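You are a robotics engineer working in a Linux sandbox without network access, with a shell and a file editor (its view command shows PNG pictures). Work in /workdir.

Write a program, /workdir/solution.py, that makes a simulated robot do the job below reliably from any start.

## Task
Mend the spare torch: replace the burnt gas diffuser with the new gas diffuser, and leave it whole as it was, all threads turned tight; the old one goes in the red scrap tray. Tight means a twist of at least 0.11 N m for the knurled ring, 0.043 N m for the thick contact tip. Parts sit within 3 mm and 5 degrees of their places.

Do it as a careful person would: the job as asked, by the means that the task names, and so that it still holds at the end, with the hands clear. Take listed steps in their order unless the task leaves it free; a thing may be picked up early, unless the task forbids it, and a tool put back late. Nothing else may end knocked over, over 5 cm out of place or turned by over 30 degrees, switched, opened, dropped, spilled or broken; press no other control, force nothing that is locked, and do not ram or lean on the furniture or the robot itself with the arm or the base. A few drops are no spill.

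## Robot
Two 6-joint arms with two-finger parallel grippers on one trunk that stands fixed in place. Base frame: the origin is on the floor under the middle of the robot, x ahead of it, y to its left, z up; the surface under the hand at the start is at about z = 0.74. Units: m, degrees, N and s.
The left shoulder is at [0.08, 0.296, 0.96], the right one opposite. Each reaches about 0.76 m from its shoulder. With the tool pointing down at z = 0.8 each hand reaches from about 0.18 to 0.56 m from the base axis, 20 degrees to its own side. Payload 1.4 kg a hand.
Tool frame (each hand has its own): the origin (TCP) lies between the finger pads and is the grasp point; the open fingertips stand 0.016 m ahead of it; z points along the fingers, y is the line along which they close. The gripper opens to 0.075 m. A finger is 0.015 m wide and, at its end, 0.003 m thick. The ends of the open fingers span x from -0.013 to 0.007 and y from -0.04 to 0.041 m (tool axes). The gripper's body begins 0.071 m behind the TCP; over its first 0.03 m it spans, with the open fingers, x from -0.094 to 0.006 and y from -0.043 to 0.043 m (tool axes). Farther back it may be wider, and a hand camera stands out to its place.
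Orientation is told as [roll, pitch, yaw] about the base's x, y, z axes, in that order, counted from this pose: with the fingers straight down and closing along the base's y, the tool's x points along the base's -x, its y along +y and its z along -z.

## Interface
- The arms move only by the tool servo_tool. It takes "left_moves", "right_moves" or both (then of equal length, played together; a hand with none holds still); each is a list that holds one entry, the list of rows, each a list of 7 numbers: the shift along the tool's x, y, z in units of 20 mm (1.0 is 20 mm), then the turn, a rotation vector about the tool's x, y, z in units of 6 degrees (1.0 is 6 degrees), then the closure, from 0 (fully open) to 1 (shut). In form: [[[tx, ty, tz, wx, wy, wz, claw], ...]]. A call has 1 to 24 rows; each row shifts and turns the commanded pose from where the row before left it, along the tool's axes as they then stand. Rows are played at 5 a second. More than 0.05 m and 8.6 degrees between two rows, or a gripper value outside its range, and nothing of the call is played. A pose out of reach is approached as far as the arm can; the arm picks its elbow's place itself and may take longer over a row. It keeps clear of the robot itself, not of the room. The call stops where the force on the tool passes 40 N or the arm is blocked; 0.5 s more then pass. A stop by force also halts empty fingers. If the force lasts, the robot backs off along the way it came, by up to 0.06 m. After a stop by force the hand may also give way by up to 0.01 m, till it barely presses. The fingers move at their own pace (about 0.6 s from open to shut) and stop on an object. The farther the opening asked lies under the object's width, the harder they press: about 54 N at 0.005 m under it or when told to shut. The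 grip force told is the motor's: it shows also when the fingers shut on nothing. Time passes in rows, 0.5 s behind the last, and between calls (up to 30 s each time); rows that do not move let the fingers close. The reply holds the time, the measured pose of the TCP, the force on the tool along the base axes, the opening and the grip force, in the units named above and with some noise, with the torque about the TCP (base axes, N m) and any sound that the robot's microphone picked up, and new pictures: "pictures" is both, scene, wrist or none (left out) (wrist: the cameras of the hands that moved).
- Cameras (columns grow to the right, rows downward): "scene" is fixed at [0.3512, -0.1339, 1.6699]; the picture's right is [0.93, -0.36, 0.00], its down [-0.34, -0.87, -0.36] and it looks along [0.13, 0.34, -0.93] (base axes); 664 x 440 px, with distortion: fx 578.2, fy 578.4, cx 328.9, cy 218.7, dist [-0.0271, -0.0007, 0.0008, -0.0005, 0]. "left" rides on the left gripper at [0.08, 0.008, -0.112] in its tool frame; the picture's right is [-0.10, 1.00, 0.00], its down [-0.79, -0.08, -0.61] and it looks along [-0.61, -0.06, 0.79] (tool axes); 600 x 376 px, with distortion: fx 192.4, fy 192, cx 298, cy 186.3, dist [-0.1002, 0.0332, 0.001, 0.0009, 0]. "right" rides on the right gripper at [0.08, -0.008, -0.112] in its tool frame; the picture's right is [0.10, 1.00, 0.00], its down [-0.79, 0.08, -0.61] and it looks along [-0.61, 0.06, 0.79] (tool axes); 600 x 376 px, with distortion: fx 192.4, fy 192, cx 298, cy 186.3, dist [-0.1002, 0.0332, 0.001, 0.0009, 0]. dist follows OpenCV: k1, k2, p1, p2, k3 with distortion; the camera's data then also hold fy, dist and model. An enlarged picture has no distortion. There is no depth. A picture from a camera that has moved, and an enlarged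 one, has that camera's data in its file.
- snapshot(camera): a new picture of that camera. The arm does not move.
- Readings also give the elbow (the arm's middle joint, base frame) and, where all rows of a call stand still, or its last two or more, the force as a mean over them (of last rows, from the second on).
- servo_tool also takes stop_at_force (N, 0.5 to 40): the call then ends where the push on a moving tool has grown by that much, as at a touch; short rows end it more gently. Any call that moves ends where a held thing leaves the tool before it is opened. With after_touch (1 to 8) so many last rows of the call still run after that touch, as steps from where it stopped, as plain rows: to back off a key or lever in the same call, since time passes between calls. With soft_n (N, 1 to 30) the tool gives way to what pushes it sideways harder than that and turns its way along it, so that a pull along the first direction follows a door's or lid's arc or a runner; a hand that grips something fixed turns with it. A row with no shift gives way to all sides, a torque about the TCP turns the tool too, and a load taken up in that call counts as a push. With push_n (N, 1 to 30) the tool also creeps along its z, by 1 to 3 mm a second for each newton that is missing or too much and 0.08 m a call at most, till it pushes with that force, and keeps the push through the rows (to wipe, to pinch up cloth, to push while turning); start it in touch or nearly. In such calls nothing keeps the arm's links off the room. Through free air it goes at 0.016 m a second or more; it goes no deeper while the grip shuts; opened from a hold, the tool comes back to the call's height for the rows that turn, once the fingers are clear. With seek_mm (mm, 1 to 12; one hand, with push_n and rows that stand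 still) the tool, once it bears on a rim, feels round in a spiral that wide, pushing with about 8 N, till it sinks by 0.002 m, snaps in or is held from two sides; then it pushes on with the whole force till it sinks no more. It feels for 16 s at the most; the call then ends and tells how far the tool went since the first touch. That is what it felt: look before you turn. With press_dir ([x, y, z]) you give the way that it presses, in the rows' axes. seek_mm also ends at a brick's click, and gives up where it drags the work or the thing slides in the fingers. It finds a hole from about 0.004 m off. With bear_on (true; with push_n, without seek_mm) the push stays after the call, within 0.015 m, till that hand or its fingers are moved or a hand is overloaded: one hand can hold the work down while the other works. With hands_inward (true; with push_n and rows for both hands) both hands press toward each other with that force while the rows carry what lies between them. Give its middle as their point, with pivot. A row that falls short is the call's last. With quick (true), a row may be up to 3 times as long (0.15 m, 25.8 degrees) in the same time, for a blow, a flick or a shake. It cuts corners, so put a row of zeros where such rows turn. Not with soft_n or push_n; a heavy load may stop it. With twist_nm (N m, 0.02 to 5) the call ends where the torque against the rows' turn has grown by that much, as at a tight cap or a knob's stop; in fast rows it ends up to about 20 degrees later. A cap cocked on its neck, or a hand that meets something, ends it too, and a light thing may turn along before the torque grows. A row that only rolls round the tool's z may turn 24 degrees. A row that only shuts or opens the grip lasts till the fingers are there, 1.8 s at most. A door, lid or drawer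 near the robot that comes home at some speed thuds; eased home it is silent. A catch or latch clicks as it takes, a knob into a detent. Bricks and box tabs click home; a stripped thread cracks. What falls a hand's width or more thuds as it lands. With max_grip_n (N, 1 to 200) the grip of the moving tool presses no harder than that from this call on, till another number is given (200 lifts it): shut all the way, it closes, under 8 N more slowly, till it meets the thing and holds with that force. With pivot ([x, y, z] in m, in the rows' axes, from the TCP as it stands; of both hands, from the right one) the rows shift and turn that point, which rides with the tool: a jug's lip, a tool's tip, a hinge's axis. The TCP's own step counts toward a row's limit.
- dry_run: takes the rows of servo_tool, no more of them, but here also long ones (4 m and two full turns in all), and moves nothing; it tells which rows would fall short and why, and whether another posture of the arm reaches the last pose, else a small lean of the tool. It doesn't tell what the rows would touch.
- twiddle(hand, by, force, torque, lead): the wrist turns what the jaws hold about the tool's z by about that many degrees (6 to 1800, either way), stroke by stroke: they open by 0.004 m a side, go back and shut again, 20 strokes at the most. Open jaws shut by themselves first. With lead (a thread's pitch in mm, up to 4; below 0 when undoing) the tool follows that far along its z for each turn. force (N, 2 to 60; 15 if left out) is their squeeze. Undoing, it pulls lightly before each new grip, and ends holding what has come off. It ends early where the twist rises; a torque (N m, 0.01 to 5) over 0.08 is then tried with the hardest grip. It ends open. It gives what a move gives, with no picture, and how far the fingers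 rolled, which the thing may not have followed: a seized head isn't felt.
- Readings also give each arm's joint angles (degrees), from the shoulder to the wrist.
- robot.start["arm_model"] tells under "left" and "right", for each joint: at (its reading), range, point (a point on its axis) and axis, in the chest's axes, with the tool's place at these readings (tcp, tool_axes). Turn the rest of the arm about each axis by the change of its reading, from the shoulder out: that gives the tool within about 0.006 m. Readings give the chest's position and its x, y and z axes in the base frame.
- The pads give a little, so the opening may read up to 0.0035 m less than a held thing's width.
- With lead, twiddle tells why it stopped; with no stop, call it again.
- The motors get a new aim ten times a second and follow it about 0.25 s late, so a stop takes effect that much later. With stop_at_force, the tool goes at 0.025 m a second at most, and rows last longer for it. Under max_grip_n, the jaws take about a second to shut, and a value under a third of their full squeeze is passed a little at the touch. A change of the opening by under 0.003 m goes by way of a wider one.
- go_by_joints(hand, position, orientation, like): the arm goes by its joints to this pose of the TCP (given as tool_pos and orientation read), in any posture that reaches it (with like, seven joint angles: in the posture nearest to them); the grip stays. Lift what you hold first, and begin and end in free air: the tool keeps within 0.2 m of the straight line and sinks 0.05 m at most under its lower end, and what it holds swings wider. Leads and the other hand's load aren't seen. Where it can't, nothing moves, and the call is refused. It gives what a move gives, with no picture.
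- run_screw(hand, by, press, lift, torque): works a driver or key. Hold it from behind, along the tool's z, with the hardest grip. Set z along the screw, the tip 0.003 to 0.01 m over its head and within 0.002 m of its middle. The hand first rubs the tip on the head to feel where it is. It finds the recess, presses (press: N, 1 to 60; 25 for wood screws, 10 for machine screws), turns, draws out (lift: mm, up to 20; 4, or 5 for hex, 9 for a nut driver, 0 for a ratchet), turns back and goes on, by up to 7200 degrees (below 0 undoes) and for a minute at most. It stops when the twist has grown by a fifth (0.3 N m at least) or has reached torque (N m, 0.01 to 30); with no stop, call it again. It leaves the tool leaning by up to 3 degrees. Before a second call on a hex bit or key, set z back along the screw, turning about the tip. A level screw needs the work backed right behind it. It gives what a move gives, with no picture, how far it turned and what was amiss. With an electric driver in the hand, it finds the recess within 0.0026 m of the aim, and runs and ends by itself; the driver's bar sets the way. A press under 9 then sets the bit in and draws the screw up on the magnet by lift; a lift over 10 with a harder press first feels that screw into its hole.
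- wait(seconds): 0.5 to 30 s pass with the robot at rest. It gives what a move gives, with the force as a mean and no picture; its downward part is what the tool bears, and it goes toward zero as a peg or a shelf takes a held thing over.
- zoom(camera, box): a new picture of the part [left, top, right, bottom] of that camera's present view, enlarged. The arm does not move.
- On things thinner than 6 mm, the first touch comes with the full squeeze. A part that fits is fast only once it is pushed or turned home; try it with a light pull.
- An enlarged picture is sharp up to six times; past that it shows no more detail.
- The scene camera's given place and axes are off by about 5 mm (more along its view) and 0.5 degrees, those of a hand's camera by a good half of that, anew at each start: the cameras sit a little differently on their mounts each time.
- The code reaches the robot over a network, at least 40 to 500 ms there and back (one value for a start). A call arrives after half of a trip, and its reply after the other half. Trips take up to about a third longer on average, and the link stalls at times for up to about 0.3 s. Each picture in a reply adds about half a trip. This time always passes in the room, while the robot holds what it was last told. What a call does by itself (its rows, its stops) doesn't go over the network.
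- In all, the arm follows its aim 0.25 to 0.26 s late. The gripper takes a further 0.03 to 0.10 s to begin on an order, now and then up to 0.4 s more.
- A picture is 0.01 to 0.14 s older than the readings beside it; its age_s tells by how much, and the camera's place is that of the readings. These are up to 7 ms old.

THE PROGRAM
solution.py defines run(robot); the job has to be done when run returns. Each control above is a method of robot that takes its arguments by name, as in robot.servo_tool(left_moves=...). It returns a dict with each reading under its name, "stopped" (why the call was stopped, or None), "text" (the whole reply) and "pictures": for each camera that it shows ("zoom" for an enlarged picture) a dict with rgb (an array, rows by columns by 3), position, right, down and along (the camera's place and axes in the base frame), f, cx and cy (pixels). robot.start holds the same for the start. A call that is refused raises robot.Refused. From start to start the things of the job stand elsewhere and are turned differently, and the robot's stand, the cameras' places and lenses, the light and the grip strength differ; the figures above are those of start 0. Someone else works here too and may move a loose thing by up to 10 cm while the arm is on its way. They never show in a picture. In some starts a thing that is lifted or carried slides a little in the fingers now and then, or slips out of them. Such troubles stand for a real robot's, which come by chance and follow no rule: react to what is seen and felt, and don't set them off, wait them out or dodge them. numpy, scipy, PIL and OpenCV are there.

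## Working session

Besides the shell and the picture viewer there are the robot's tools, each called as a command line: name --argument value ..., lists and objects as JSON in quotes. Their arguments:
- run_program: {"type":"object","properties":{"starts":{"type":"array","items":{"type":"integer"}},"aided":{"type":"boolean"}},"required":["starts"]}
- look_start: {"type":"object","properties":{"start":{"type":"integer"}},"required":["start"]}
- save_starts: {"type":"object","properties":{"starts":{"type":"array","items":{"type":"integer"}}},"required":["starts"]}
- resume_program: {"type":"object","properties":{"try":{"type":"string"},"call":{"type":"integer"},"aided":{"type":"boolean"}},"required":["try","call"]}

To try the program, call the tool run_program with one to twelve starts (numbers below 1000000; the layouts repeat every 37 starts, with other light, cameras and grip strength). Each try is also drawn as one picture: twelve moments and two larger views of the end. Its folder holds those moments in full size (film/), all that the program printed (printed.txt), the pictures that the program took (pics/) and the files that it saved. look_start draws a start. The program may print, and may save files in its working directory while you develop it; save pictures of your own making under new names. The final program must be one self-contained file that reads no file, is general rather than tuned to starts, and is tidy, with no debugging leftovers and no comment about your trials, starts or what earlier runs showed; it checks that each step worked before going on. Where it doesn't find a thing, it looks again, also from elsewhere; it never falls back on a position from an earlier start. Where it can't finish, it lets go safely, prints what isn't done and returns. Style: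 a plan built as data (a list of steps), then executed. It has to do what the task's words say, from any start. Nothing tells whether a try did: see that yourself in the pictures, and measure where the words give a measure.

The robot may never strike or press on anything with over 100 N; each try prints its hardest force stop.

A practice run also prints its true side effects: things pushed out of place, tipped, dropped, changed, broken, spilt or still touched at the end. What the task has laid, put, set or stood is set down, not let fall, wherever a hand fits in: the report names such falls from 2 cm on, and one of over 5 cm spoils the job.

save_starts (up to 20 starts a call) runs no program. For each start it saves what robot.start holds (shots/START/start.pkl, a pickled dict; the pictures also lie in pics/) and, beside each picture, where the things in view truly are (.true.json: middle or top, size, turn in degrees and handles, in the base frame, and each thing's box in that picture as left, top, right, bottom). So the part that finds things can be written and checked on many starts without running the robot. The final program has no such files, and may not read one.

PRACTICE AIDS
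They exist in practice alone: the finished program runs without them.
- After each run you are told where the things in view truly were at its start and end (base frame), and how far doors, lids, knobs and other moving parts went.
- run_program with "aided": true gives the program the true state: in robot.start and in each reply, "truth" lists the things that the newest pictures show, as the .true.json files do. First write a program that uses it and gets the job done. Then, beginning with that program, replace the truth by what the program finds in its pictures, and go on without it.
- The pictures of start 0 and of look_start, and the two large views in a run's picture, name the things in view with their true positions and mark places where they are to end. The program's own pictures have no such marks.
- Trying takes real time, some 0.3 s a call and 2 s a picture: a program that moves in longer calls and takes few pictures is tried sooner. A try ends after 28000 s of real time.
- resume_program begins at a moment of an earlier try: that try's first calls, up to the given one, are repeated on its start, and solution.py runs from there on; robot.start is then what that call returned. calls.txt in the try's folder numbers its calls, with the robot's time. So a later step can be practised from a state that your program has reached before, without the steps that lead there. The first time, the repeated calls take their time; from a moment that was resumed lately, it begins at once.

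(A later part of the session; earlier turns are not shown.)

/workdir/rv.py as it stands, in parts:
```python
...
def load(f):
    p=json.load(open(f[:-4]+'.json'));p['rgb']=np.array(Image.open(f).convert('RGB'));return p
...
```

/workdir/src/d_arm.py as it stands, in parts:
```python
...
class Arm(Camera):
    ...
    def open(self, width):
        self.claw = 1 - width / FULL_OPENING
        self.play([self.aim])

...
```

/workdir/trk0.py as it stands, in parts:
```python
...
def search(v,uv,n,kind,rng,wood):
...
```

```bash
cd /workdir && sed -n '/STEP 7 /,/STEP 8 /p' runs/026_start53/dbg.txt | grep -v "locate\|settle" | cut -c1-200 | head -70
```

```text
#242 p71 437s STEP 7 slide the new diffuser on
#242 p71 437s fetch left new diffuser 10.1 [0. -0. 0.]
#249 p73 449s spot left new diffuser [49.51 -105.44 0. ] [54.15 -98.53 0. 0. 0. ] 0.0595
#249 p73 449s TROUBLE m(STEM_TOP), [self.main]) File "solution.py", line 1486, in fetch self.take(hand, part, grip, hand.best_turn(part, grip, places[0], self.blocks)[1]) ~~~~~~~~~^^^^^^^^^^^^^^^^^^^^
#253 p74 457s plate [4.5 -0.3 0. ] [0.15 0.32 -0.22]
#254 p75 457s make_out scene new diffuser [49.51 -105.44 0. ] [34.64 -90.61 9.66] [0.77 -0.64 -0. ] 0.0121
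#255 p76 457s make_out scene new diffuser [34.5 -7.5 11.8] [31.91 -0.4 20.3 ] [0.01 -1. 0.04] 0.543
#256 p77 457s make_out scene new diffuser [36. -7.5 11.8] [31.75 -0.35 20.49] [0.03 -1. 0.04] 0.518
#257 p78 457s make_out scene new diffuser [138. -117. 0.] [135.01 -117.02 11. ] [0. -0. 1.] 0.885
#257 p78 457s tray [-75.68 -206.66 46. 56. 28. 85.82] True
#257 p78 457s fetch left new diffuser 8.67 [0. 14. 0.]
#264 p80 484s spot left new diffuser [135.01 -117.02 0. ] [135.58 -117.86 -0.01 -0.02 0.01] 0.799
#272 p82 500s approached 1.15 [135.58 -117.86 -0.01] [135.7 -118. 5.6 -10.8 -14.1 -0. ] foot [135.66 -117.96 -0.44] [-0. 0.3 -0.3] 0 39.2 0
#275 p83 503s grasped [135.1 -117.4 5.7 -10.8 -13.9 -0. ] foot [135.58 -117.86 -0.01] [-0.5 0.3 -0.2] -0.01 19.8 19.4
#276 p83 506s slid [135.01 -117.02 18. ] [134.2 -116.4 23.1 -10.8 -14. 0. ] foot [134.7 -116.81 17.46] [1.7 -0.5 -1.9] 0 19.8 19.9
#278 p85 506s inspect new diffuser [-0.8 -0.3 -5.7 0. 13.9 0. ] [-0.7 0. -5.6 -0.1 15.3 -0.3] 0.769 [-1.4 0. -4.9 0. 15.3 0. ] 0.83
#283 p87 515s inspect new diffuser [-1.4 0. -4.9 0. 15.3 0. ] [-1.5 -0.1 -4.9 -0. 15.4 -0.1] 0.769 [-1.1 -0. -5.3 -0. 15.4 -0. ] 0.775
#284 p87 518s slid [-0.11 0.16 97. ] [1.8 -0.7 104.8 -24.9 -15.8 0.1] foot [1.62 -0.7 99.62] [1.5 -0.7 1. ] 0.02 19.8 20.1
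#290 p90 526s approached 1.4 [0.86 -0.19 95. ] [1.5 0.7 100.4 -25. -15.1 0.5] foot [1.36 0.74 95.28] [0.9 -0.3 0. ] -0.02 19.8 19.7
#291 p90 530s heaved -11.3 -4.54 [0.9 1.6 95.9 -25. -14.7 0.4] foot [0.7 1.72 90.74] [-3.4 0.9 3.9] 0.03 19.8 19.7
#292 p90 535s wiggled [3.7 0.5 96.2 -25. -15.2 0.4] foot [3.46 0.53 91.02] [-2.8 0.7 2.6] 0.03 19.8 19.6
#294 p91 537s slid [-0.11 0.16 97. ] [-0.1 0.3 104.2 -24.8 -15.7 0.3] foot [-0.26 0.35 99.04] [3. -1.3 -0.6] -0.05 19.8 19.8
#295 p92 537s inspect new diffuser [-1.5 -0.1 -4.9 -0. 15.4 -0.1] [-1.5 -0. -4.9 -0. 15.5 -0.2] 0.731 [-1.1 -0. -5.3 0. 15.4 0.1] 0.731
#298 p94 540s approached 1.15 [0.86 -0.19 95. ] [0.9 -0.3 100.2 -24.7 -15.8 -0.1] foot [0.77 -0.26 95.05] [-1.6 0.6 0.5] 0.05 19.8 19.4
#299 p94 543s heaved -11.1 -4 [0. -0.1 96.2 -24.7 -15.3 -0.2] foot [-0.13 -0.09 91.05] [-3. 1. 4.1] 0.01 19.8 19.8
#300 p94 548s wiggled [3.5 -0.2 96.7 -24.6 -15.9 -0.2] foot [3.34 -0.14 91.52] [-1.6 0.4 3. ] 0.01 19.8 19.6
#302 p95 550s slid [-0.11 0.16 97. ] [-0.3 -0.7 104.2 -24.8 -15.6 -0.2] foot [-0.41 -0.68 99.04] [0.7 0.4 -2.4] -0.06 19.8 19.8
#303 p96 550s inspect new diffuser [-1.5 -0. -4.9 -0. 15.5 -0.2] [-1.5 -0. -4.9 -0. 15.5 -0. ] 0.731 [-1.1 0. -5.3 0.1 15.5 0.3] 0.725
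#307 p98 556s approached 1.15 [0.86 -0.19 95. ] [0.9 -0.9 100.8 -24.9 -15.7 -0.4] foot [0.78 -0.93 95.59] [-1.3 0.7 0.8] -0.02 19.8 19.9
#308 p98 559s heaved -11.6 -4.48 [-0.2 -1.1 96.3 -24.9 -15.2 -0.4] foot [-0.38 -1.12 91.11] [-2. 0.7 4. ] 0.01 19.8 19.8
#309 p98 564s wiggled [0.9 -2.3 96.3 -25. -15.4 -0.4] foot [0.76 -2.25 91.12] [-3.6 0.9 4.1] -0.04 19.8 19.7
#311 p99 567s slid [-0.11 0.16 97. ] [1.1 0.3 103.8 -24.8 -15.6 0.1] foot [0.98 0.29 98.64] [2. -0.7 -1.4] -0.05 19.8 19.7
#312 p100 567s inspect new diffuser [-1.5 -0. -4.9 -0. 15.5 -0. ] [-1.5 -0. -5. 0. 15.6 0.1] 0.747 [-1.1 0. -5.3 0.1 15.5 0.3] 0.747
#316 p102 573s approached 1.15 [0.86 -0.19 95. ] [1.8 0.1 100.5 -24. -15.1 -0.2] foot [1.71 0.18 95.28] [-1.9 0.8 0.2] -0.04 19.8 19.4
#317 p102 576s heaved -11.3 -4.5 [0.7 0.2 96. -24. -14.5 -0.2] foot [0.56 0.23 90.79] [-3.3 1.3 3.8] 0.02 19.8 19.5
#318 p102 581s wiggled [3.6 -1. 96.4 -24. -15.1 -0.2] foot [3.48 -1. 91.22] [-2.4 1.3 3.5] 0 19.8 19.1
#320 p103 583s slid [-0.11 0.16 97. ] [-0.6 0.4 104.2 -24.7 -15.7 -0. ] foot [-0.71 0.47 99.03] [3.2 -1.3 -0.3] 0.04 19.8 19.4
#321 p104 583s inspect new diffuser [-1.5 -0. -5. 0. 15.6 0.1] [-1.5 -0. -5. -0. 15.7 -0. ] 0.747 [-1.2 0. -5.3 -0. 15.6 -0. ] 0.742
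#327 p106 594s approached 1.15 [0.86 -0.19 95. ] [1.7 -0.7 100.7 -24.8 -16. -0.1] foot [1.63 -0.71 95.47] [-1.6 0.6 -0.1] -0.02 19.8 19.9
#328 p106 597s heaved -11.5 -4.58 [0.7 0.3 96.1 -24.7 -15.4 -0.2] foot [0.57 0.32 90.89] [-4.1 1.6 3.9] 0.01 19.8 19.8
#329 p106 602s wiggled [4.8 -1.3 96.5 -24.7 -16.3 -0.1] foot [4.75 -1.3 91.26] [-3.1 0.6 2.4] 0 19.8 19.5
#331 p107 604s slid [-0.11 0.16 97. ] [1.8 -0.3 106.6 -24.8 -16.3 0.1] foot [1.75 -0.3 101.41] [2.1 -0.2 -0.9] -0.05 19.8 20.1
#332 p108 604s inspect new diffuser [-1.5 -0. -5. -0. 15.7 -0. ] [-1.5 -0. -5. -0.1 15.7 -0.2] 0.797 [-1.1 -0. -5.3 -0. 15.7 -0.1] 0.819
#336 p110 610s approached 1.15 [0.86 -0.19 95. ] [2.1 -0.3 102.1 -24.2 -16.1 -0.1] foot [2.03 -0.38 96.94] [-1.5 0.8 0.7] -0.01 19.8 19.9
#337 p110 613s heaved -12.9 -5.94 [0.6 0.2 96.2 -24.2 -15.3 -0.1] foot [0.54 0.16 91. ] [-3. 1.5 4. ] -0.01 19.8 19.5
#338 p110 618s wiggled [3.6 -0.6 96.3 -24.1 -15.8 -0.1] foot [3.58 -0.61 91.08] [-2.4 1.1 3.2] 0.05 19.8 19.3
#340 p111 620s slid [-0.11 0.16 97. ] [2.4 0.4 105.7 -24.6 -16.1 0.2] foot [2.38 0.35 100.53] [2.7 -0.2 -1.4] 0.04 19.8 20.2
#341 p112 620s inspect new diffuser [-1.5 -0. -5. -0.1 15.7 -0.2] [-1.5 -0. -5. -0. 15.8 -0.1] 0.764 [-1.1 -0. -5.4 0. 15.7 0. ] 0.786
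#341 p112 620s TROUBLE ution.py", line 1705, in does step.action(self, step.part) ~~~~~~~~~~~^^^^^^^^^^^^^^^^^ File "solution.py", line 1660, in fit hand.enter(hand.on_stem(height), play) ~~~~~~~~~~^^
#347 p114 629s inspect new diffuser [-1.5 -0. -5. -0. 15.8 -0.1] [-1.4 -0.1 -5. -0.1 15.7 -0.4] 0.775 [-0.9 -0. -5.5 -0.1 15.6 -0.4] 0.786
#348 p114 632s slid [-90. -90. -8.] [-91.4 -89.4 -3.6 -42.8 -15.3 0.3] foot [-91.45 -89.34 -8.79] [-0. -0.1 1.6] -0.01 19.8 19.9
#349 p114 634s slid [-90. -90. -13.62] [-91.1 -89.2 -4.5 -42.8 -15.3 0.2] foot [-91.14 -89.22 -9.78] [-1.2 1.7 6.3] 0.04 19.8 19.9
#354 p116 638s spot left new diffuser [-91.14 -89.22 -10. ] [-89.93 -90.33 -9.98 -0. -0. ] 0.637
#358 p117 646s plate [4.5 -0.3 0. ] [0.18 0.28 -0.19]
#359 p118 646s make_out scene new diffuser [-89.93 -90.33 -9.98] [-89.73 -91.62 1.02] [0. -0. 1.] 0.928
#359 p118 646s tray [-75.7 -206.65 46. 56. 28. 85.71] True
#359 p118 646s fetch left new diffuser 12 [0. -0. 0.]
#366 p120 661s spot left new diffuser [-89.73 -91.62 -10. ] [-89.52 -91.23 -10. -0.02 -0. ] 0.832
#368 p121 664s approached 1 [-89.52 -91.23 -10. ] [-90. -90.2 -3.7 -2.7 -0. 0.1] foot [-89.99 -90.16 -9.69] [0. -0.3 1.6] 0.03 38 0
#371 p122 668s grasped [-90.5 -90.4 -3.4 -2.7 0. 0.1] foot [-89.52 -91.23 -10. ] [-0.3 0.2 -0.1] -0.02 20.1 18.7
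#372 p122 670s slid [-89.73 -91.62 8. ] [-91.7 -89.3 12.9 -2.8 0.5 0.3] foot [-90.77 -90.11 6.36] [0. 0.3 -2.3] -0.03 20.1 19
#374 p124 670s inspect new diffuser [1. -0.8 -6.6 0. -0. -0.1] [1. 0.1 -6.5 -0. -0.4 0.3] 0.701 [0.8 0.2 -6.3 -0. -0.5 0.4] 0.679
#379 p126 679s inspect new diffuser [1. 0.1 -6.5 -0. -0.4 0.3] [1. 0.1 -6.5 -0. -0.6 0.3] 0.679 [1. 0.1 -6.6 -0. -0.6 0.3] 0.679
#380 p126 682s slid [-0.53 0.46 97. ] [-1.1 2.2 104.2 -24.8 0.6 -0.1] foot [-0.3 1.91 97.65] [-0.4 -0.1 1.4] 0.02 20.1 18.9
#391 p129 702s approached 1.4 [0.48 0.08 95. ] [-0.4 0.3 101.2 -24.5 0.8 -0.6] foot [0.43 -0.11 94.66] [-0.4 -0.1 -0.3] 0.04 20.1 18.7
#392 p129 705s heaved -10.7 -12 [-1.5 1.4 89.2 -24.5 2. -0.6] foot [-0.8 1.06 82.6 ] [-3.2 0.8 -0.1] 0.01 20.1 18.8
#394 p130 709s slid [-0.43 0.85 55. ] [-1.8 0.4 61.7 -24.6 1. -0.5] foot [-1.04 0.01 55.18] [-0. 0. 1.] -0.03 20.1 19.4
#395 p130 711s slid [-0.43 0.85 49.94] [-1.1 1.1 59.9 -24.6 0.8 -0.6] foot [-0.34 0.74 53.33] [1.6 -0.7 3. ] 0.03 20.1 19.3
#396 p130 713s slid [-0.43 0.85 44.7 ] [-1.5 0.2 59. -24.7 0.7 -0.5] foot [-0.7 -0.12 52.41] [0.4 0.2 9.5] 0.01 20.1 18.6
#401 p132 717s spot left new diffuser [-0.37 0.93 53. ] [-0.91 1.08 54.19 -0.02 -0.02] 0.768
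```

```bash
cd /workdir && cat tr.py; python3 tr.py 026_start53 "new gas" | sed -n '1,200p' | awk '{print}' | cut -c1-150 | sed -n '1,60p'; python3 rv.py 026_start53 4 0.6 85 87 92 96 91 112 124 126
```

```text
import sys,pickle,glob
log=pickle.load(open(glob.glob('runs/%s*'%sys.argv[1])[0]+'/log.pkl','rb'));last={}
for i,(n,k,r) in enumerate(log):
    for t in r.get('truth') or []:
        if any(a in t['name'] for a in sys.argv[2:]):
            v=(t.get('centre'),t['yaw'],t.get('tilt'))
            if last.get(t['name'])!=v: print(i,t['name'],*v)
            last[t['name']]=v
0 new gas diffuser [0.502, 0.045, 0.761] 158.0 0
245 new gas diffuser [0.505, 0.044, 0.761] 158.0 0
246 new gas diffuser [0.588, 0.033, 0.761] 169.0 0
276 new gas diffuser [0.586, 0.034, 0.778] 169.0 0
279 new gas diffuser [0.581, 0.037, 0.873] 169.0 3
280 new gas diffuser [0.582, 0.036, 0.876] 169.0 3
281 new gas diffuser [0.457, 0.147, 0.869] 155.0 1
282 new gas diffuser [0.457, 0.148, 0.869] 155.0 1
284 new gas diffuser [0.456, 0.148, 0.86] 155.0 2
285 new gas diffuser [0.455, 0.148, 0.86] 155.0 2
286 new gas diffuser [0.454, 0.149, 0.855] 155.0 1
287 new gas diffuser [0.455, 0.15, 0.855] 155.0 1
291 new gas diffuser [0.454, 0.15, 0.852] 155.0 1
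292 new gas diffuser [0.457, 0.149, 0.852] 155.0 1
294 new gas diffuser [0.453, 0.15, 0.858] 155.0 2
296 new gas diffuser [0.453, 0.15, 0.858] 155.0 1
297 new gas diffuser [0.454, 0.148, 0.856] 155.0 2
299 new gas diffuser [0.453, 0.149, 0.852] 155.0 1
300 new gas diffuser [0.456, 0.148, 0.852] 155.0 2
302 new gas diffuser [0.453, 0.149, 0.858] 155.0 1
305 new gas diffuser [0.454, 0.148, 0.856] 155.0 1
306 new gas diffuser [0.454, 0.147, 0.856] 155.0 2
308 new gas diffuser [0.453, 0.148, 0.852] 155.0 1
309 new gas diffuser [0.454, 0.147, 0.852] 155.0 1
311 new gas diffuser [0.454, 0.149, 0.858] 155.0 1
314 new gas diffuser [0.451, 0.151, 0.853] 155.0 0
315 new gas diffuser [0.455, 0.149, 0.856] 156.0 1
317 new gas diffuser [0.454, 0.149, 0.852] 156.0 0
318 new gas diffuser [0.457, 0.148, 0.852] 156.0 1
320 new gas diffuser [0.452, 0.149, 0.858] 155.0 1
323 new gas diffuser [0.452, 0.149, 0.854] 155.0 1
324 new gas diffuser [0.454, 0.148, 0.856] 155.0 2
325 new gas diffuser [0.455, 0.148, 0.857] 155.0 2
326 new gas diffuser [0.455, 0.148, 0.856] 155.0 2
328 new gas diffuser [0.454, 0.148, 0.852] 155.0 1
329 new gas diffuser [0.458, 0.146, 0.852] 155.0 2
331 new gas diffuser [0.454, 0.148, 0.861] 155.0 2
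334 new gas diffuser [0.452, 0.15, 0.854] 155.0 1
335 new gas diffuser [0.455, 0.148, 0.857] 156.0 2
337 new gas diffuser [0.454, 0.148, 0.852] 156.0 1
338 new gas diffuser [0.456, 0.147, 0.852] 156.0 1
340 new gas diffuser [0.455, 0.148, 0.86] 155.0 2
342 new gas diffuser [0.454, 0.148, 0.86] 155.0 2
343 new gas diffuser [0.453, 0.149, 0.869] 155.0 2
345 new gas diffuser [0.361, 0.058, 0.765] 137.0 1
348 new gas diffuser [0.362, 0.059, 0.752] 137.0 1
349 new gas diffuser [0.363, 0.059, 0.751] 137.0 1
351 new gas diffuser [0.363, 0.059, 0.751] 137.0 0
372 new gas diffuser [0.362, 0.06, 0.767] 137.0 1
375 new gas diffuser [0.363, 0.059, 0.869] 137.0 0
376 new gas diffuser [0.363, 0.059, 0.87] 137.0 0
377 new gas diffuser [0.45, 0.149, 0.871] 115.0 1
380 new gas diffuser [0.452, 0.151, 0.859] 115.0 1
381 new gas diffuser [0.451, 0.151, 0.859] 115.0 1
382 new gas diffuser [0.452, 0.149, 0.855] 115.0 1
383 new gas diffuser [0.452, 0.149, 0.855] 116.0 1
384 new gas diffuser [0.454, 0.149, 0.855] 116.0 0
385 new gas diffuser [0.454, 0.149, 0.856] 116.0 0
386 new gas diffuser [0.45, 0.151, 0.856] 116.0 1
387 new gas diffuser [0.451, 0.15, 0.855] 116.0 1
```

View /workdir/tmp/m.png

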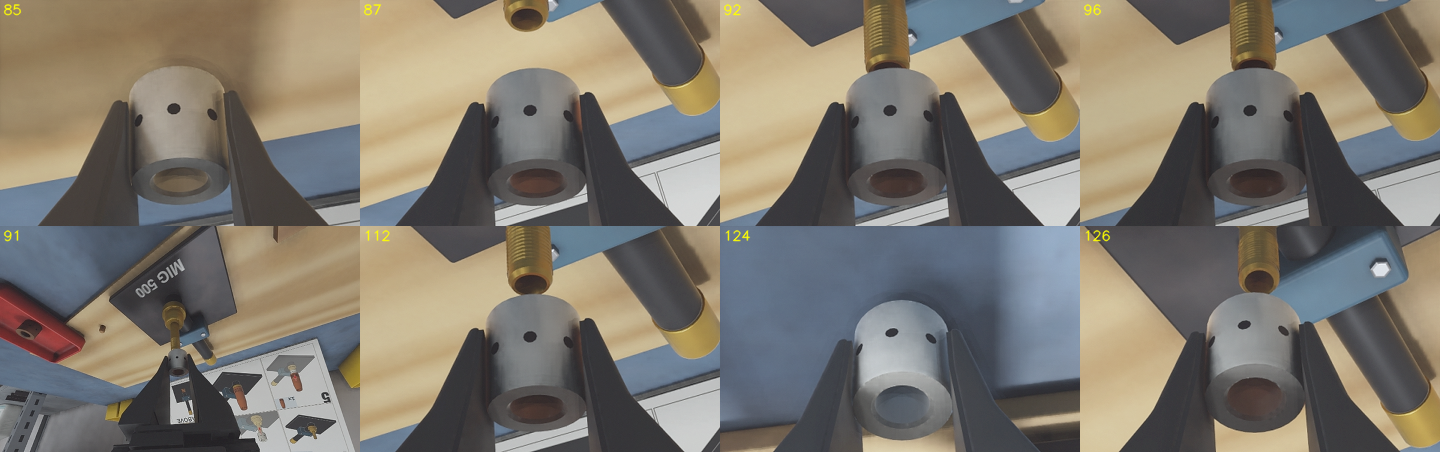

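```bash
cd /workdir && cat > tmp/bias.py <<'E'
import sys,glob,pickle,re,numpy as np
rows=[]
for d in sorted(sum((glob.glob('runs/%s_*'%a) for a in sys.argv[1:]),[])):
    log=pickle.load(open(d+'/log.pkl','rb'));T={}
    stem=[t for t in log[0][2]['truth'] if 'nozzle' in t['name']][0]['centre']
    step=None;L=open(d+'/dbg.txt').read().split('\n')
    for i,l in enumerate(L):
        m=re.search(r'STEP (\d+)',l)
        if m: step=int(m.group(1))
        name={7:'new gas',8:'ring',10:'contact tip'}.get(step)
        if name and 'approached' in l and i+1<len(L) and 'heaved' in L[i+1]:
            k=int(l.split()[0][1:]);v=[np.array(x.split(),float) for x in re.findall(r'\[([^\]]*)\]',l)]
            t=[t for t in log[k][2].get('truth') or [] if name in t['name']]
            if not t: continue
            e=(np.array(t[0]['centre'])-stem)[:2]*1e3-v[2][:2]+v[0][:2]-[1.0,-0.4]
            y=np.radians(v[1][3]);e=np.array([[np.cos(y),np.sin(y)],[-np.sin(y),np.cos(y)]])@e
            ok=float(L[i+1].split()[5])<-7
            rows.append((step,v[1][4],*e,ok))
R=np.array(rows)
for s in (7,8,10):
    r=R[R[:,0]==s];print(s,len(r),'mean',r[:,2:4].mean(0).round(2),'sd',r[:,2:4].std(0).round(2),'first-ok',r[:,4].mean().round(2))
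print(R[R[:,4]==0].round(1))
E
python3 tmp/bias.py 025 026
```

```text
7 29 mean [-0.34 -0.6 ] sd [1.12 0.4 ] first-ok 0.66
8 24 mean [-1.02 -0.67] sd [0.5  0.34] first-ok 0.62
10 23 mean [-1.05 -0.41] sd [0.99 0.5 ] first-ok 0.7
[[  8.    1.   -1.6  -0.4   0. ]
 [  8.    1.1  -1.2  -0.1   0. ]
 [  7.   -4.9  -2.3  -0.4   0. ]
 [ 10.   -3.7  -3.8  -0.3   0. ]
 [  8.    0.4  -1.6  -0.4   0. ]
 [ 10.   -2.   -2.5  -0.1   0. ]
 [ 10.   -2.2  -1.5   0.3   0. ]
 [  7.  -20.   -0.3  -0.5   0. ]
 [  8.    1.   -1.2  -1.5   0. ]
 [  7.   -6.1  -0.7  -0.8   0. ]
 [  8.    1.5  -0.7  -0.5   0. ]
 [  7.  -15.1   1.6   0.2   0. ]
 [  7.  -15.8   1.6  -0.9   0. ]
 [  7.  -15.7   1.8  -1.2   0. ]
 [  7.  -15.1   1.4  -0.4   0. ]
 [  7.  -16.    1.6  -0.5   0. ]
 [  7.  -16.1   1.3  -0.9   0. ]
 [  8.    1.   -1.1  -0.7   0. ]
 [ 10.   -2.8  -2.5   0.5   0. ]
 [ 10.   -0.7  -0.6  -0.2   0. ]
 [  8.    1.2  -1.4  -0.4   0. ]
 [ 10.   -1.2  -0.9   0.2   0. ]
 [ 10.   -1.   -0.2  -0.6   0. ]
 [  7.   -3.2  -1.1  -0.6   0. ]
 [  8.   -1.4  -1.1  -0.9   0. ]
 [  8.   -1.5  -1.2  -0.4   0. ]]
```

```bash
cd /workdir && sed -n '/STEP 8 /,/STEP 9 /p' runs/026_start75/dbg.txt | grep -v "locate\|settle" | cut -c1-180 | head -42;  python3 tr.py 026_start75 "ring" | awk '$1>250 && $1<370' | head -20
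```

```text
#274 p84 457s STEP 8 start the knurled ring on its thread
#274 p84 457s fetch left knurled ring 12 [0. -0. 0.]
#280 p86 467s spot left knurled ring [-99.48 139.71 -9.99] [-99.35 141.23 -9.99 0. -0. ] 0.00493
#280 p86 467s TROUBLE m(STEM_TOP), [self.main]) File "solution.py", line 1486, in fetch self.take(hand, part, grip, hand.best_turn(part, grip, places[0], self.blocks)[1]) ~~~~~~~~~
#284 p87 474s plate [4.5 3.7 0. ] [-0.08 0.43 0.03]
#285 p88 474s make_out scene knurled ring [-99.48 139.71 -9.99] [-89.65 149.85 9.84] [0. -1. 0.] 2.47e-05
#286 p89 474s make_out scene knurled ring [-106.5 223.5 -10. ] [-105.98 223.15 -4. ] [-0. -0. 1.] 0.884
#286 p89 474s tray [8. -237. 56. 46. 28. 90.] True
#286 p89 474s fetch left knurled ring 2.26 [0. 6. 0.]
#292 p91 488s spot left knurled ring [-105.98 223.15 -10. ] [-106.66 223.17 -9.99 0. 0.02] 0.747
#305 p94 511s approached 1.4 [-106.66 223.17 -9.99] [-107.4 223.7 -6.1 93.4 -6.2 -0.2] foot [-107.34 223.76 -10.61] [-1. -0. 0.8] 0.03 35.6 0
#307 p94 514s TROUBLE line 1465, in take hand.grasp(part, place) ~~~~~~~~~~^^^^^^^^^^^^^ File "solution.py", line 1162, in grasp self.pinch(part) ~~~~~~~~~~^^^^^^ File "solution.py
#314 p95 524s plate [4.5 3.7 0. ] [-0.07 0.42 0.03]
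#315 p96 524s make_out scene knurled ring [-107.93 223.75 -10. ] [-106.02 223.2 -4. ] [-0. -0. 1.] 0.888
#315 p96 524s tray [8. -237. 56. 46. 28. 90.] True
#315 p96 524s fetch left knurled ring 4.21 [0. 6. 0.]
#321 p98 536s spot left knurled ring [-106.02 223.2 -10. ] [-106.53 223.17 -9.98 -0. 0.02] 0.768
#326 p100 543s approached 1.15 [-106.53 223.17 -9.98] [-106.2 222.8 -5.6 93.5 -6.1 0.2] foot [-106.25 222.76 -10.1 ] [-0. -0.4 -0.2] -0.01 35.1 0
#328 p100 546s TROUBLE line 1465, in take hand.grasp(part, place) ~~~~~~~~~~^^^^^^^^^^^^^ File "solution.py", line 1162, in grasp self.pinch(part) ~~~~~~~~~~^^^^^^ File "solution.p
#335 p101 556s plate [4.5 3.7 0. ] [-0.08 0.4 0.03]
#336 p102 556s make_out scene knurled ring [-106.87 222.64 -10. ] [-106.04 223.19 -4. ] [-0. -0. 1.] 0.893
#336 p102 556s tray [8. -237. 56. 46. 28. 90.] True
#336 p102 556s fetch left knurled ring 2.6 [0. -0. 0.]
#342 p104 566s spot left knurled ring [-106.04 223.19 -10. ] [-106.23 224.03 -10.01 -0.01 -0.01] 0.704
#358 p107 598s approached 1.4 [-106.23 224.03 -10.01] [-107.8 222.5 -6.7 -47.7 0.3 -0.5] foot [-107.87 222.44 -11.15] [-1.1 -1.1 1.3] 0.02 35.1 0.1
#361 p108 601s grasped [-107.7 222.4 -6.6 -47.6 0.2 -0.5] foot [-106.23 224.03 -10.01] [0.3 0. -0.4] -0.05 16.4 40.7
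#362 p108 604s slid [-106.04 223.19 8. ] [-107.6 220.3 12.9 -46.4 0.1 -0.6] foot [-106.16 221.93 9.5 ] [0.5 0.2 -2.1] -0.04 16.4 40.9
#364 p110 604s inspect knurled ring [-0.2 2.3 -3.3 -0. -0.2 0.5] [0.2 0.1 -3.4 0. -2. -0.1] 0.796 [0.8 0. -4. 0. -2. -0. ] 0.786
#369 p112 613s inspect knurled ring [0.2 0.1 -3.4 0. -2. -0.1] [0.2 0. -3.4 0. -2. -0.2] 0.781 [0.5 -0. -3.7 0. -2. -0.3] 0.771
#370 p112 615s slid [-0.31 0.52 97. ] [-2. 0.9 99.3 -26.9 2.2 -0.1] foot [-1.89 0.86 95.93] [-0.3 0.5 1.3] 0 16.4 40.7
#374 p114 620s approached 1.15 [0.65 0.02 95. ] [0.3 -0.4 98.1 -27. 1.7 -0.1] foot [0.4 -0.43 94.68] [0.1 -0.2 -0.1] 0.02 16.4 41.2
#375 p114 623s heaved -10.7 -8.34 [-0.9 0.4 89.7 -27. 2.7 0.1] foot [-0.88 0.41 86.34] [-1.6 1.2 0.4] 0.02 16.4 40.8
#377 p115 625s slid [-0.35 0.65 80. ] [-0.4 0.6 81.6 -26.9 2. 0.1] foot [-0.35 0.6 78.23] [4.8 -2.6 -0.2] 0.01 16.3 41
#378 p115 627s slid [-0.35 0.65 72.72] [-0.3 1. 81.3 -26.9 2. 0.1] foot [-0.18 1.02 77.91] [-0.5 0.2 6.8] 0.03 16.3 41.2
#379 p115 630s spun -100 -1.11 [-1.5 -0.1 81. -127.1 0.7 -2.3] foot [-1.67 -0.18 77.63] [-0.4 1.6 4.3] 0.08 16.3 40.2
#380 p115 633s heaved 8 0.362 [-1. 1. 81.4 -127. 0.6 -2.3] foot [-1.2 0.9 77.99] [3.4 -2.2 -4.9] 0 16.3 40.1
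#380 p115 633s CHECKPOINT s9 call 381
#380 p115 633s STEP 9 tighten the knurled ring
278 knurled ring [0.346, 0.323, 0.746] -58.0 0
360 knurled ring [0.344, 0.322, 0.746] -59.0 1
362 knurled ring [0.344, 0.32, 0.766] -58.0 1
365 knurled ring [0.347, 0.32, 0.865] -58.0 1
366 knurled ring [0.347, 0.32, 0.866] -58.0 1
367 knurled ring [0.45, 0.1, 0.865] -39.0 1
```

```bash
cd /workdir && python3 - <<'E'
import pickle
log=pickle.load(open('runs/026_start75/log.pkl','rb'))
for k in list(range(304,312))+list(range(326,331))+[359,360]:
    n,a,r=log[k];print(k,n,r.get('left_gripper_width'),r.get('left_finger_force'),r.get('left_contact_force'),[ (t['name'][:6],t['centre'],t.get('tilt')) for t in r.get('truth') or [] if 'ring' in t['name'] or 'nozzle' in t['name']])
E
python3 rv.py 026_start75 4 0.6 91 94 100 104
```

```text
304 servo_tool 0.0356 0.0 [-0.8, -0.1, 1.1] [('knurle', [0.346, 0.323, 0.746], 0), ('copper', [0.341, 0.358, 0.783], 0)]
305 zoom None None None [('knurle', [0.346, 0.323, 0.746], 0), ('copper', [0.341, 0.358, 0.783], 0)]
306 servo_tool 0.0356 0.0 [0.9, -0.2, -0.5] [('knurle', [0.346, 0.323, 0.746], 0), ('copper', [0.341, 0.358, 0.783], 0)]
307 servo_tool 0.0222 36.5 [0.6, -0.1, 0.4] [('knurle', [0.346, 0.323, 0.746], 0), ('copper', [0.342, 0.359, 0.783], 1)]
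308 go_by_joints 0.0222 36.4 [0.4, -1.7, 0.2] [('knurle', [0.346, 0.323, 0.746], 0), ('copper', [0.342, 0.359, 0.783], 1)]
309 servo_tool 0.0222 36.7 [0.5, -0.8, 0.7] [('knurle', [0.346, 0.323, 0.746], 0), ('copper', [0.342, 0.359, 0.783], 1)]
310 servo_tool 0.0351 0.1 [0.1, 0.6, -1.0] [('knurle', [0.346, 0.323, 0.746], 0), ('copper', [0.342, 0.359, 0.783], 0)]
311 servo_tool 0.0351 0.1 [0.2, 0.0, -1.0] [('knurle', [0.346, 0.323, 0.746], 0), ('copper', [0.342, 0.359, 0.783], 0)]
326 zoom None None None [('knurle', [0.346, 0.323, 0.746], 0), ('copper', [0.342, 0.359, 0.783], 0)]
327 servo_tool 0.0351 0.0 [0.7, 0.0, -0.4] [('knurle', [0.346, 0.323, 0.746], 0), ('copper', [0.342, 0.359, 0.783], 0)]
328 servo_tool 0.0212 37.3 [-0.2, 0.1, -0.1] [('knurle', [0.346, 0.323, 0.746], 0), ('copper', [0.343, 0.359, 0.783], 1)]
329 go_by_joints 0.0212 37.0 [0.2, -0.1, 0.2] [('knurle', [0.346, 0.323, 0.746], 0), ('copper', [0.343, 0.359, 0.783], 1)]
330 servo_tool 0.0211 36.9 [0.1, 0.6, -1.4] [('knurle', [0.346, 0.323, 0.746], 0), ('copper', [0.343, 0.359, 0.783], 1)]
359 servo_tool 0.0351 0.0 [-1.0, -1.3, -1.0] [('knurle', [0.346, 0.323, 0.746], 0), ('copper', [0.342, 0.36, 0.783], 1)]
360 servo_tool 0.0164 40.7 [0.6, 0.0, -0.8] [('knurle', [0.344, 0.322, 0.746], 1), ('copper', [0.341, 0.359, 0.783], 1)]
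```

View /workdir/tmp/m.png

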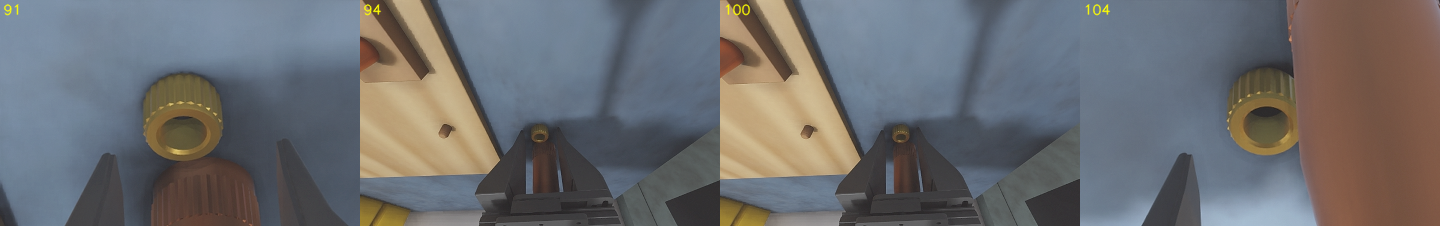

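```bash
cd /workdir && sed -n '/STEP 9 /,/STEP 10 /p' runs/026_start76/dbg.txt | grep -v "locate\|settle" | cut -c1-170 | tail -22; python3 tr.py 026_start76 "ring" | awk '$1>590 && $1<625' | head -20; grep STEP runs/026_start76/dbg.txt | cut -c1-60; grep -c settle runs/026_*/dbg.txt | tr '\n' ' '
```

```text
#588 p150 1089s spun -30 -1.47 [0.1 -0.1 82.1 -58.5 13.6 22.8] foot [1.04 1.67 78.08] [-0.8 0.9 -1.4] 0.08 17.1 40.9
#589 p150 1090s spun -40 -0.67 [0.3 -0.9 83.1 -68. 19.8 24.1] foot [1.44 1.11 79.21] [2.4 -1.7 2. ] 0.07 17 39.3
#590 p150 1092s spun -50 -1.47 [-0.5 -0.5 82.9 -76.8 23.7 21. ] foot [0.71 1.48 79.09] [-1.7 0.8 1.2] 0.06 16.3 36.9
#591 p150 1093s spun -60 -1.01 [-0.8 -1.5 84.3 -86.4 30.7 20. ] foot [0.61 0.71 80.69] [1.2 -1.6 3.2] 0.03 16.4 35.2
#592 p150 1094s spun -70 -2.04 [-1.5 -0.3 84.4 -95.7 33.9 15.1] foot [-0.12 1.97 80.79] [-2.1 1.1 0.7] 0.03 15.9 34
#593 p150 1095s spun -80 -1.63 [-1.3 -2.1 85.8 -106.7 40.2 11. ] foot [0.36 0.38 82.46] [2.2 -3.3 4.4] 0.1 15.7 32.5
#594 p150 1096s spun -90 -3.16 [-0.3 -0.7 84.7 -116.2 38. 3.8] foot [1.22 1.69 81.16] [-5.8 3.5 -0.6] 0.16 15.7 32.8
#595 p150 1097s spun -94 -3.38 [-0.9 -2.4 84.5 -120.6 40.2 1.7] foot [0.7 0.01 81.09] [-2.8 -0.1 2.4] 0.16 15.6 32.4
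#596 p150 1098s spun -98 -4.12 [0.1 -1.1 84.4 -124.5 40.9 -0.8] foot [1.71 1.35 81.04] [-5.8 2.6 1.5] 0.19 15.6 32.6
#597 p150 1099s spun -102 -4.07 [-0.8 -1.6 83.9 -129.3 40.9 -4.1] foot [0.82 0.9 80.47] [-6.4 4.4 1. ] 0.19 15.7 32.6
#600 p150 1106s spun 100 3.81 [10.9 -8.5 93.6 65.2 -46.9 -11.3] foot [13.05 -5.91 90.56] [-6.5 3.8 6.2] 0.12 36.7 3.2
#608 p152 1129s approached 1.15 [-0.88 0.21 75. ] [-2.2 1.4 78.7 70.8 -0.2 -0.2] foot [-2.17 1.42 74.2 ] [2.8 -1.4 0.6] 0 35.6 0
#610 p152 1132s spun 96 -2.73 [-0.4 1.3 78.5 67.3 -0.2 -0.5] foot [-0.35 1.27 73.97] [0.3 -0.6 -0.5] 0.19 16.7 39
#611 p152 1133s spun 92 -2.79 [-0.7 0.4 78.5 63.2 -0.2 -0.5] foot [-0.7 0.36 73.99] [-2.7 1.6 -2.8] 0.21 16.7 38.8
#612 p152 1134s spun 88 -2.95 [-0.9 -0.1 78.6 59.3 -0.3 -0.5] foot [-0.89 -0.12 74.08] [-3.8 2.6 -2.9] 0.19 16.6 38.8
#613 p152 1135s spun 84 -2.89 [-0.7 0.4 78.6 55.4 -0.3 -0.5] foot [-0.7 0.38 74.07] [-2.8 2.5 -2.3] 0.17 16.5 37.3
#614 p152 1136s spun 80 -2.49 [-0.5 0.4 78.6 51. -0.3 -0.5] foot [-0.5 0.41 74.06] [-3. 1.3 -3. ] 0.08 15.9 35.4
#615 p152 1137s spun 76 -2.65 [-0.8 -0.1 78.7 47.1 -0.2 -0.5] foot [-0.75 -0.1 74.16] [-1.7 0.8 -2.8] 0.19 15.9 34.7
#616 p152 1138s spun 72 -3.08 [-0.6 0.2 78.7 43.6 -0.2 -0.5] foot [-0.59 0.22 74.21] [-0.8 0.3 -3.3] 0.26 15.9 33.9
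#616 p152 1138s tight -0.139 0.055 [0.19, 0.19, 0.21, 0.19, 0.17, 0.08, 0.19, 0.26]
#620 p153 1142s CHECKPOINT s10 call 621
#620 p153 1142s STEP 10 start the contact tip in its thread
591 knurled ring [0.501, 0.05, 0.831] -28.0 0
592 knurled ring [0.501, 0.05, 0.831] -35.0 0
593 knurled ring [0.501, 0.05, 0.831] -44.0 0
594 knurled ring [0.501, 0.05, 0.831] -48.0 0
595 knurled ring [0.501, 0.05, 0.831] -51.0 0
596 knurled ring [0.502, 0.05, 0.831] -53.0 0
597 knurled ring [0.502, 0.05, 0.832] -55.0 1
598 knurled ring [0.501, 0.05, 0.831] -56.0 0
610 knurled ring [0.501, 0.05, 0.831] -60.0 0
611 knurled ring [0.501, 0.05, 0.831] -63.0 0
612 knurled ring [0.501, 0.05, 0.831] -66.0 0
616 knurled ring [0.501, 0.05, 0.831] -68.0 0
#0 p0 0s STEP 0 find the torch, the tray and the new diffuse
#8 p4 6s STEP 1 pull the nozzle off
#52 p19 91s STEP 2 unscrew the contact tip
#147 p40 285s STEP 3 stand the contact tip in its holder
#169 p47 322s STEP 4 unscrew the knurled ring
#228 p62 436s STEP 5 set the knurled ring aside
#241 p66 456s STEP 6 put the burnt diffuser in the scrap tra
#320 p92 601s STEP 7 slide the new diffuser on
#421 p120 790s STEP 8 start the knurled ring on its thread
#476 p137 894s STEP 9 tighten the knurled ring
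#620 p153 1142s STEP 10 start the contact tip in its thread
#651 p164 1194s STEP 11 tighten the contact tip
#784 p178 1418s STEP 12 press the nozzle on
#845 p200 1521s STEP 13 see that the burnt diffuser is still
#849 p201 1527s STEP 14 take the hands clear
runs/026_start40/dbg.txt:54 runs/026_start49/dbg.txt:49 runs/026_start50/dbg.txt:46 runs/026_start51/dbg.txt:44 runs/026_start52/dbg.txt:47 runs/026_start53/dbg.txt:91 runs/026_start54/dbg.txt:49 runs/026_start55/dbg.txt:43 runs/026_start56/dbg.txt:62 runs/026_start74/dbg.txt:46 runs/026_start75/dbg.txt:72 runs/026_start76/dbg.txt:189 
```

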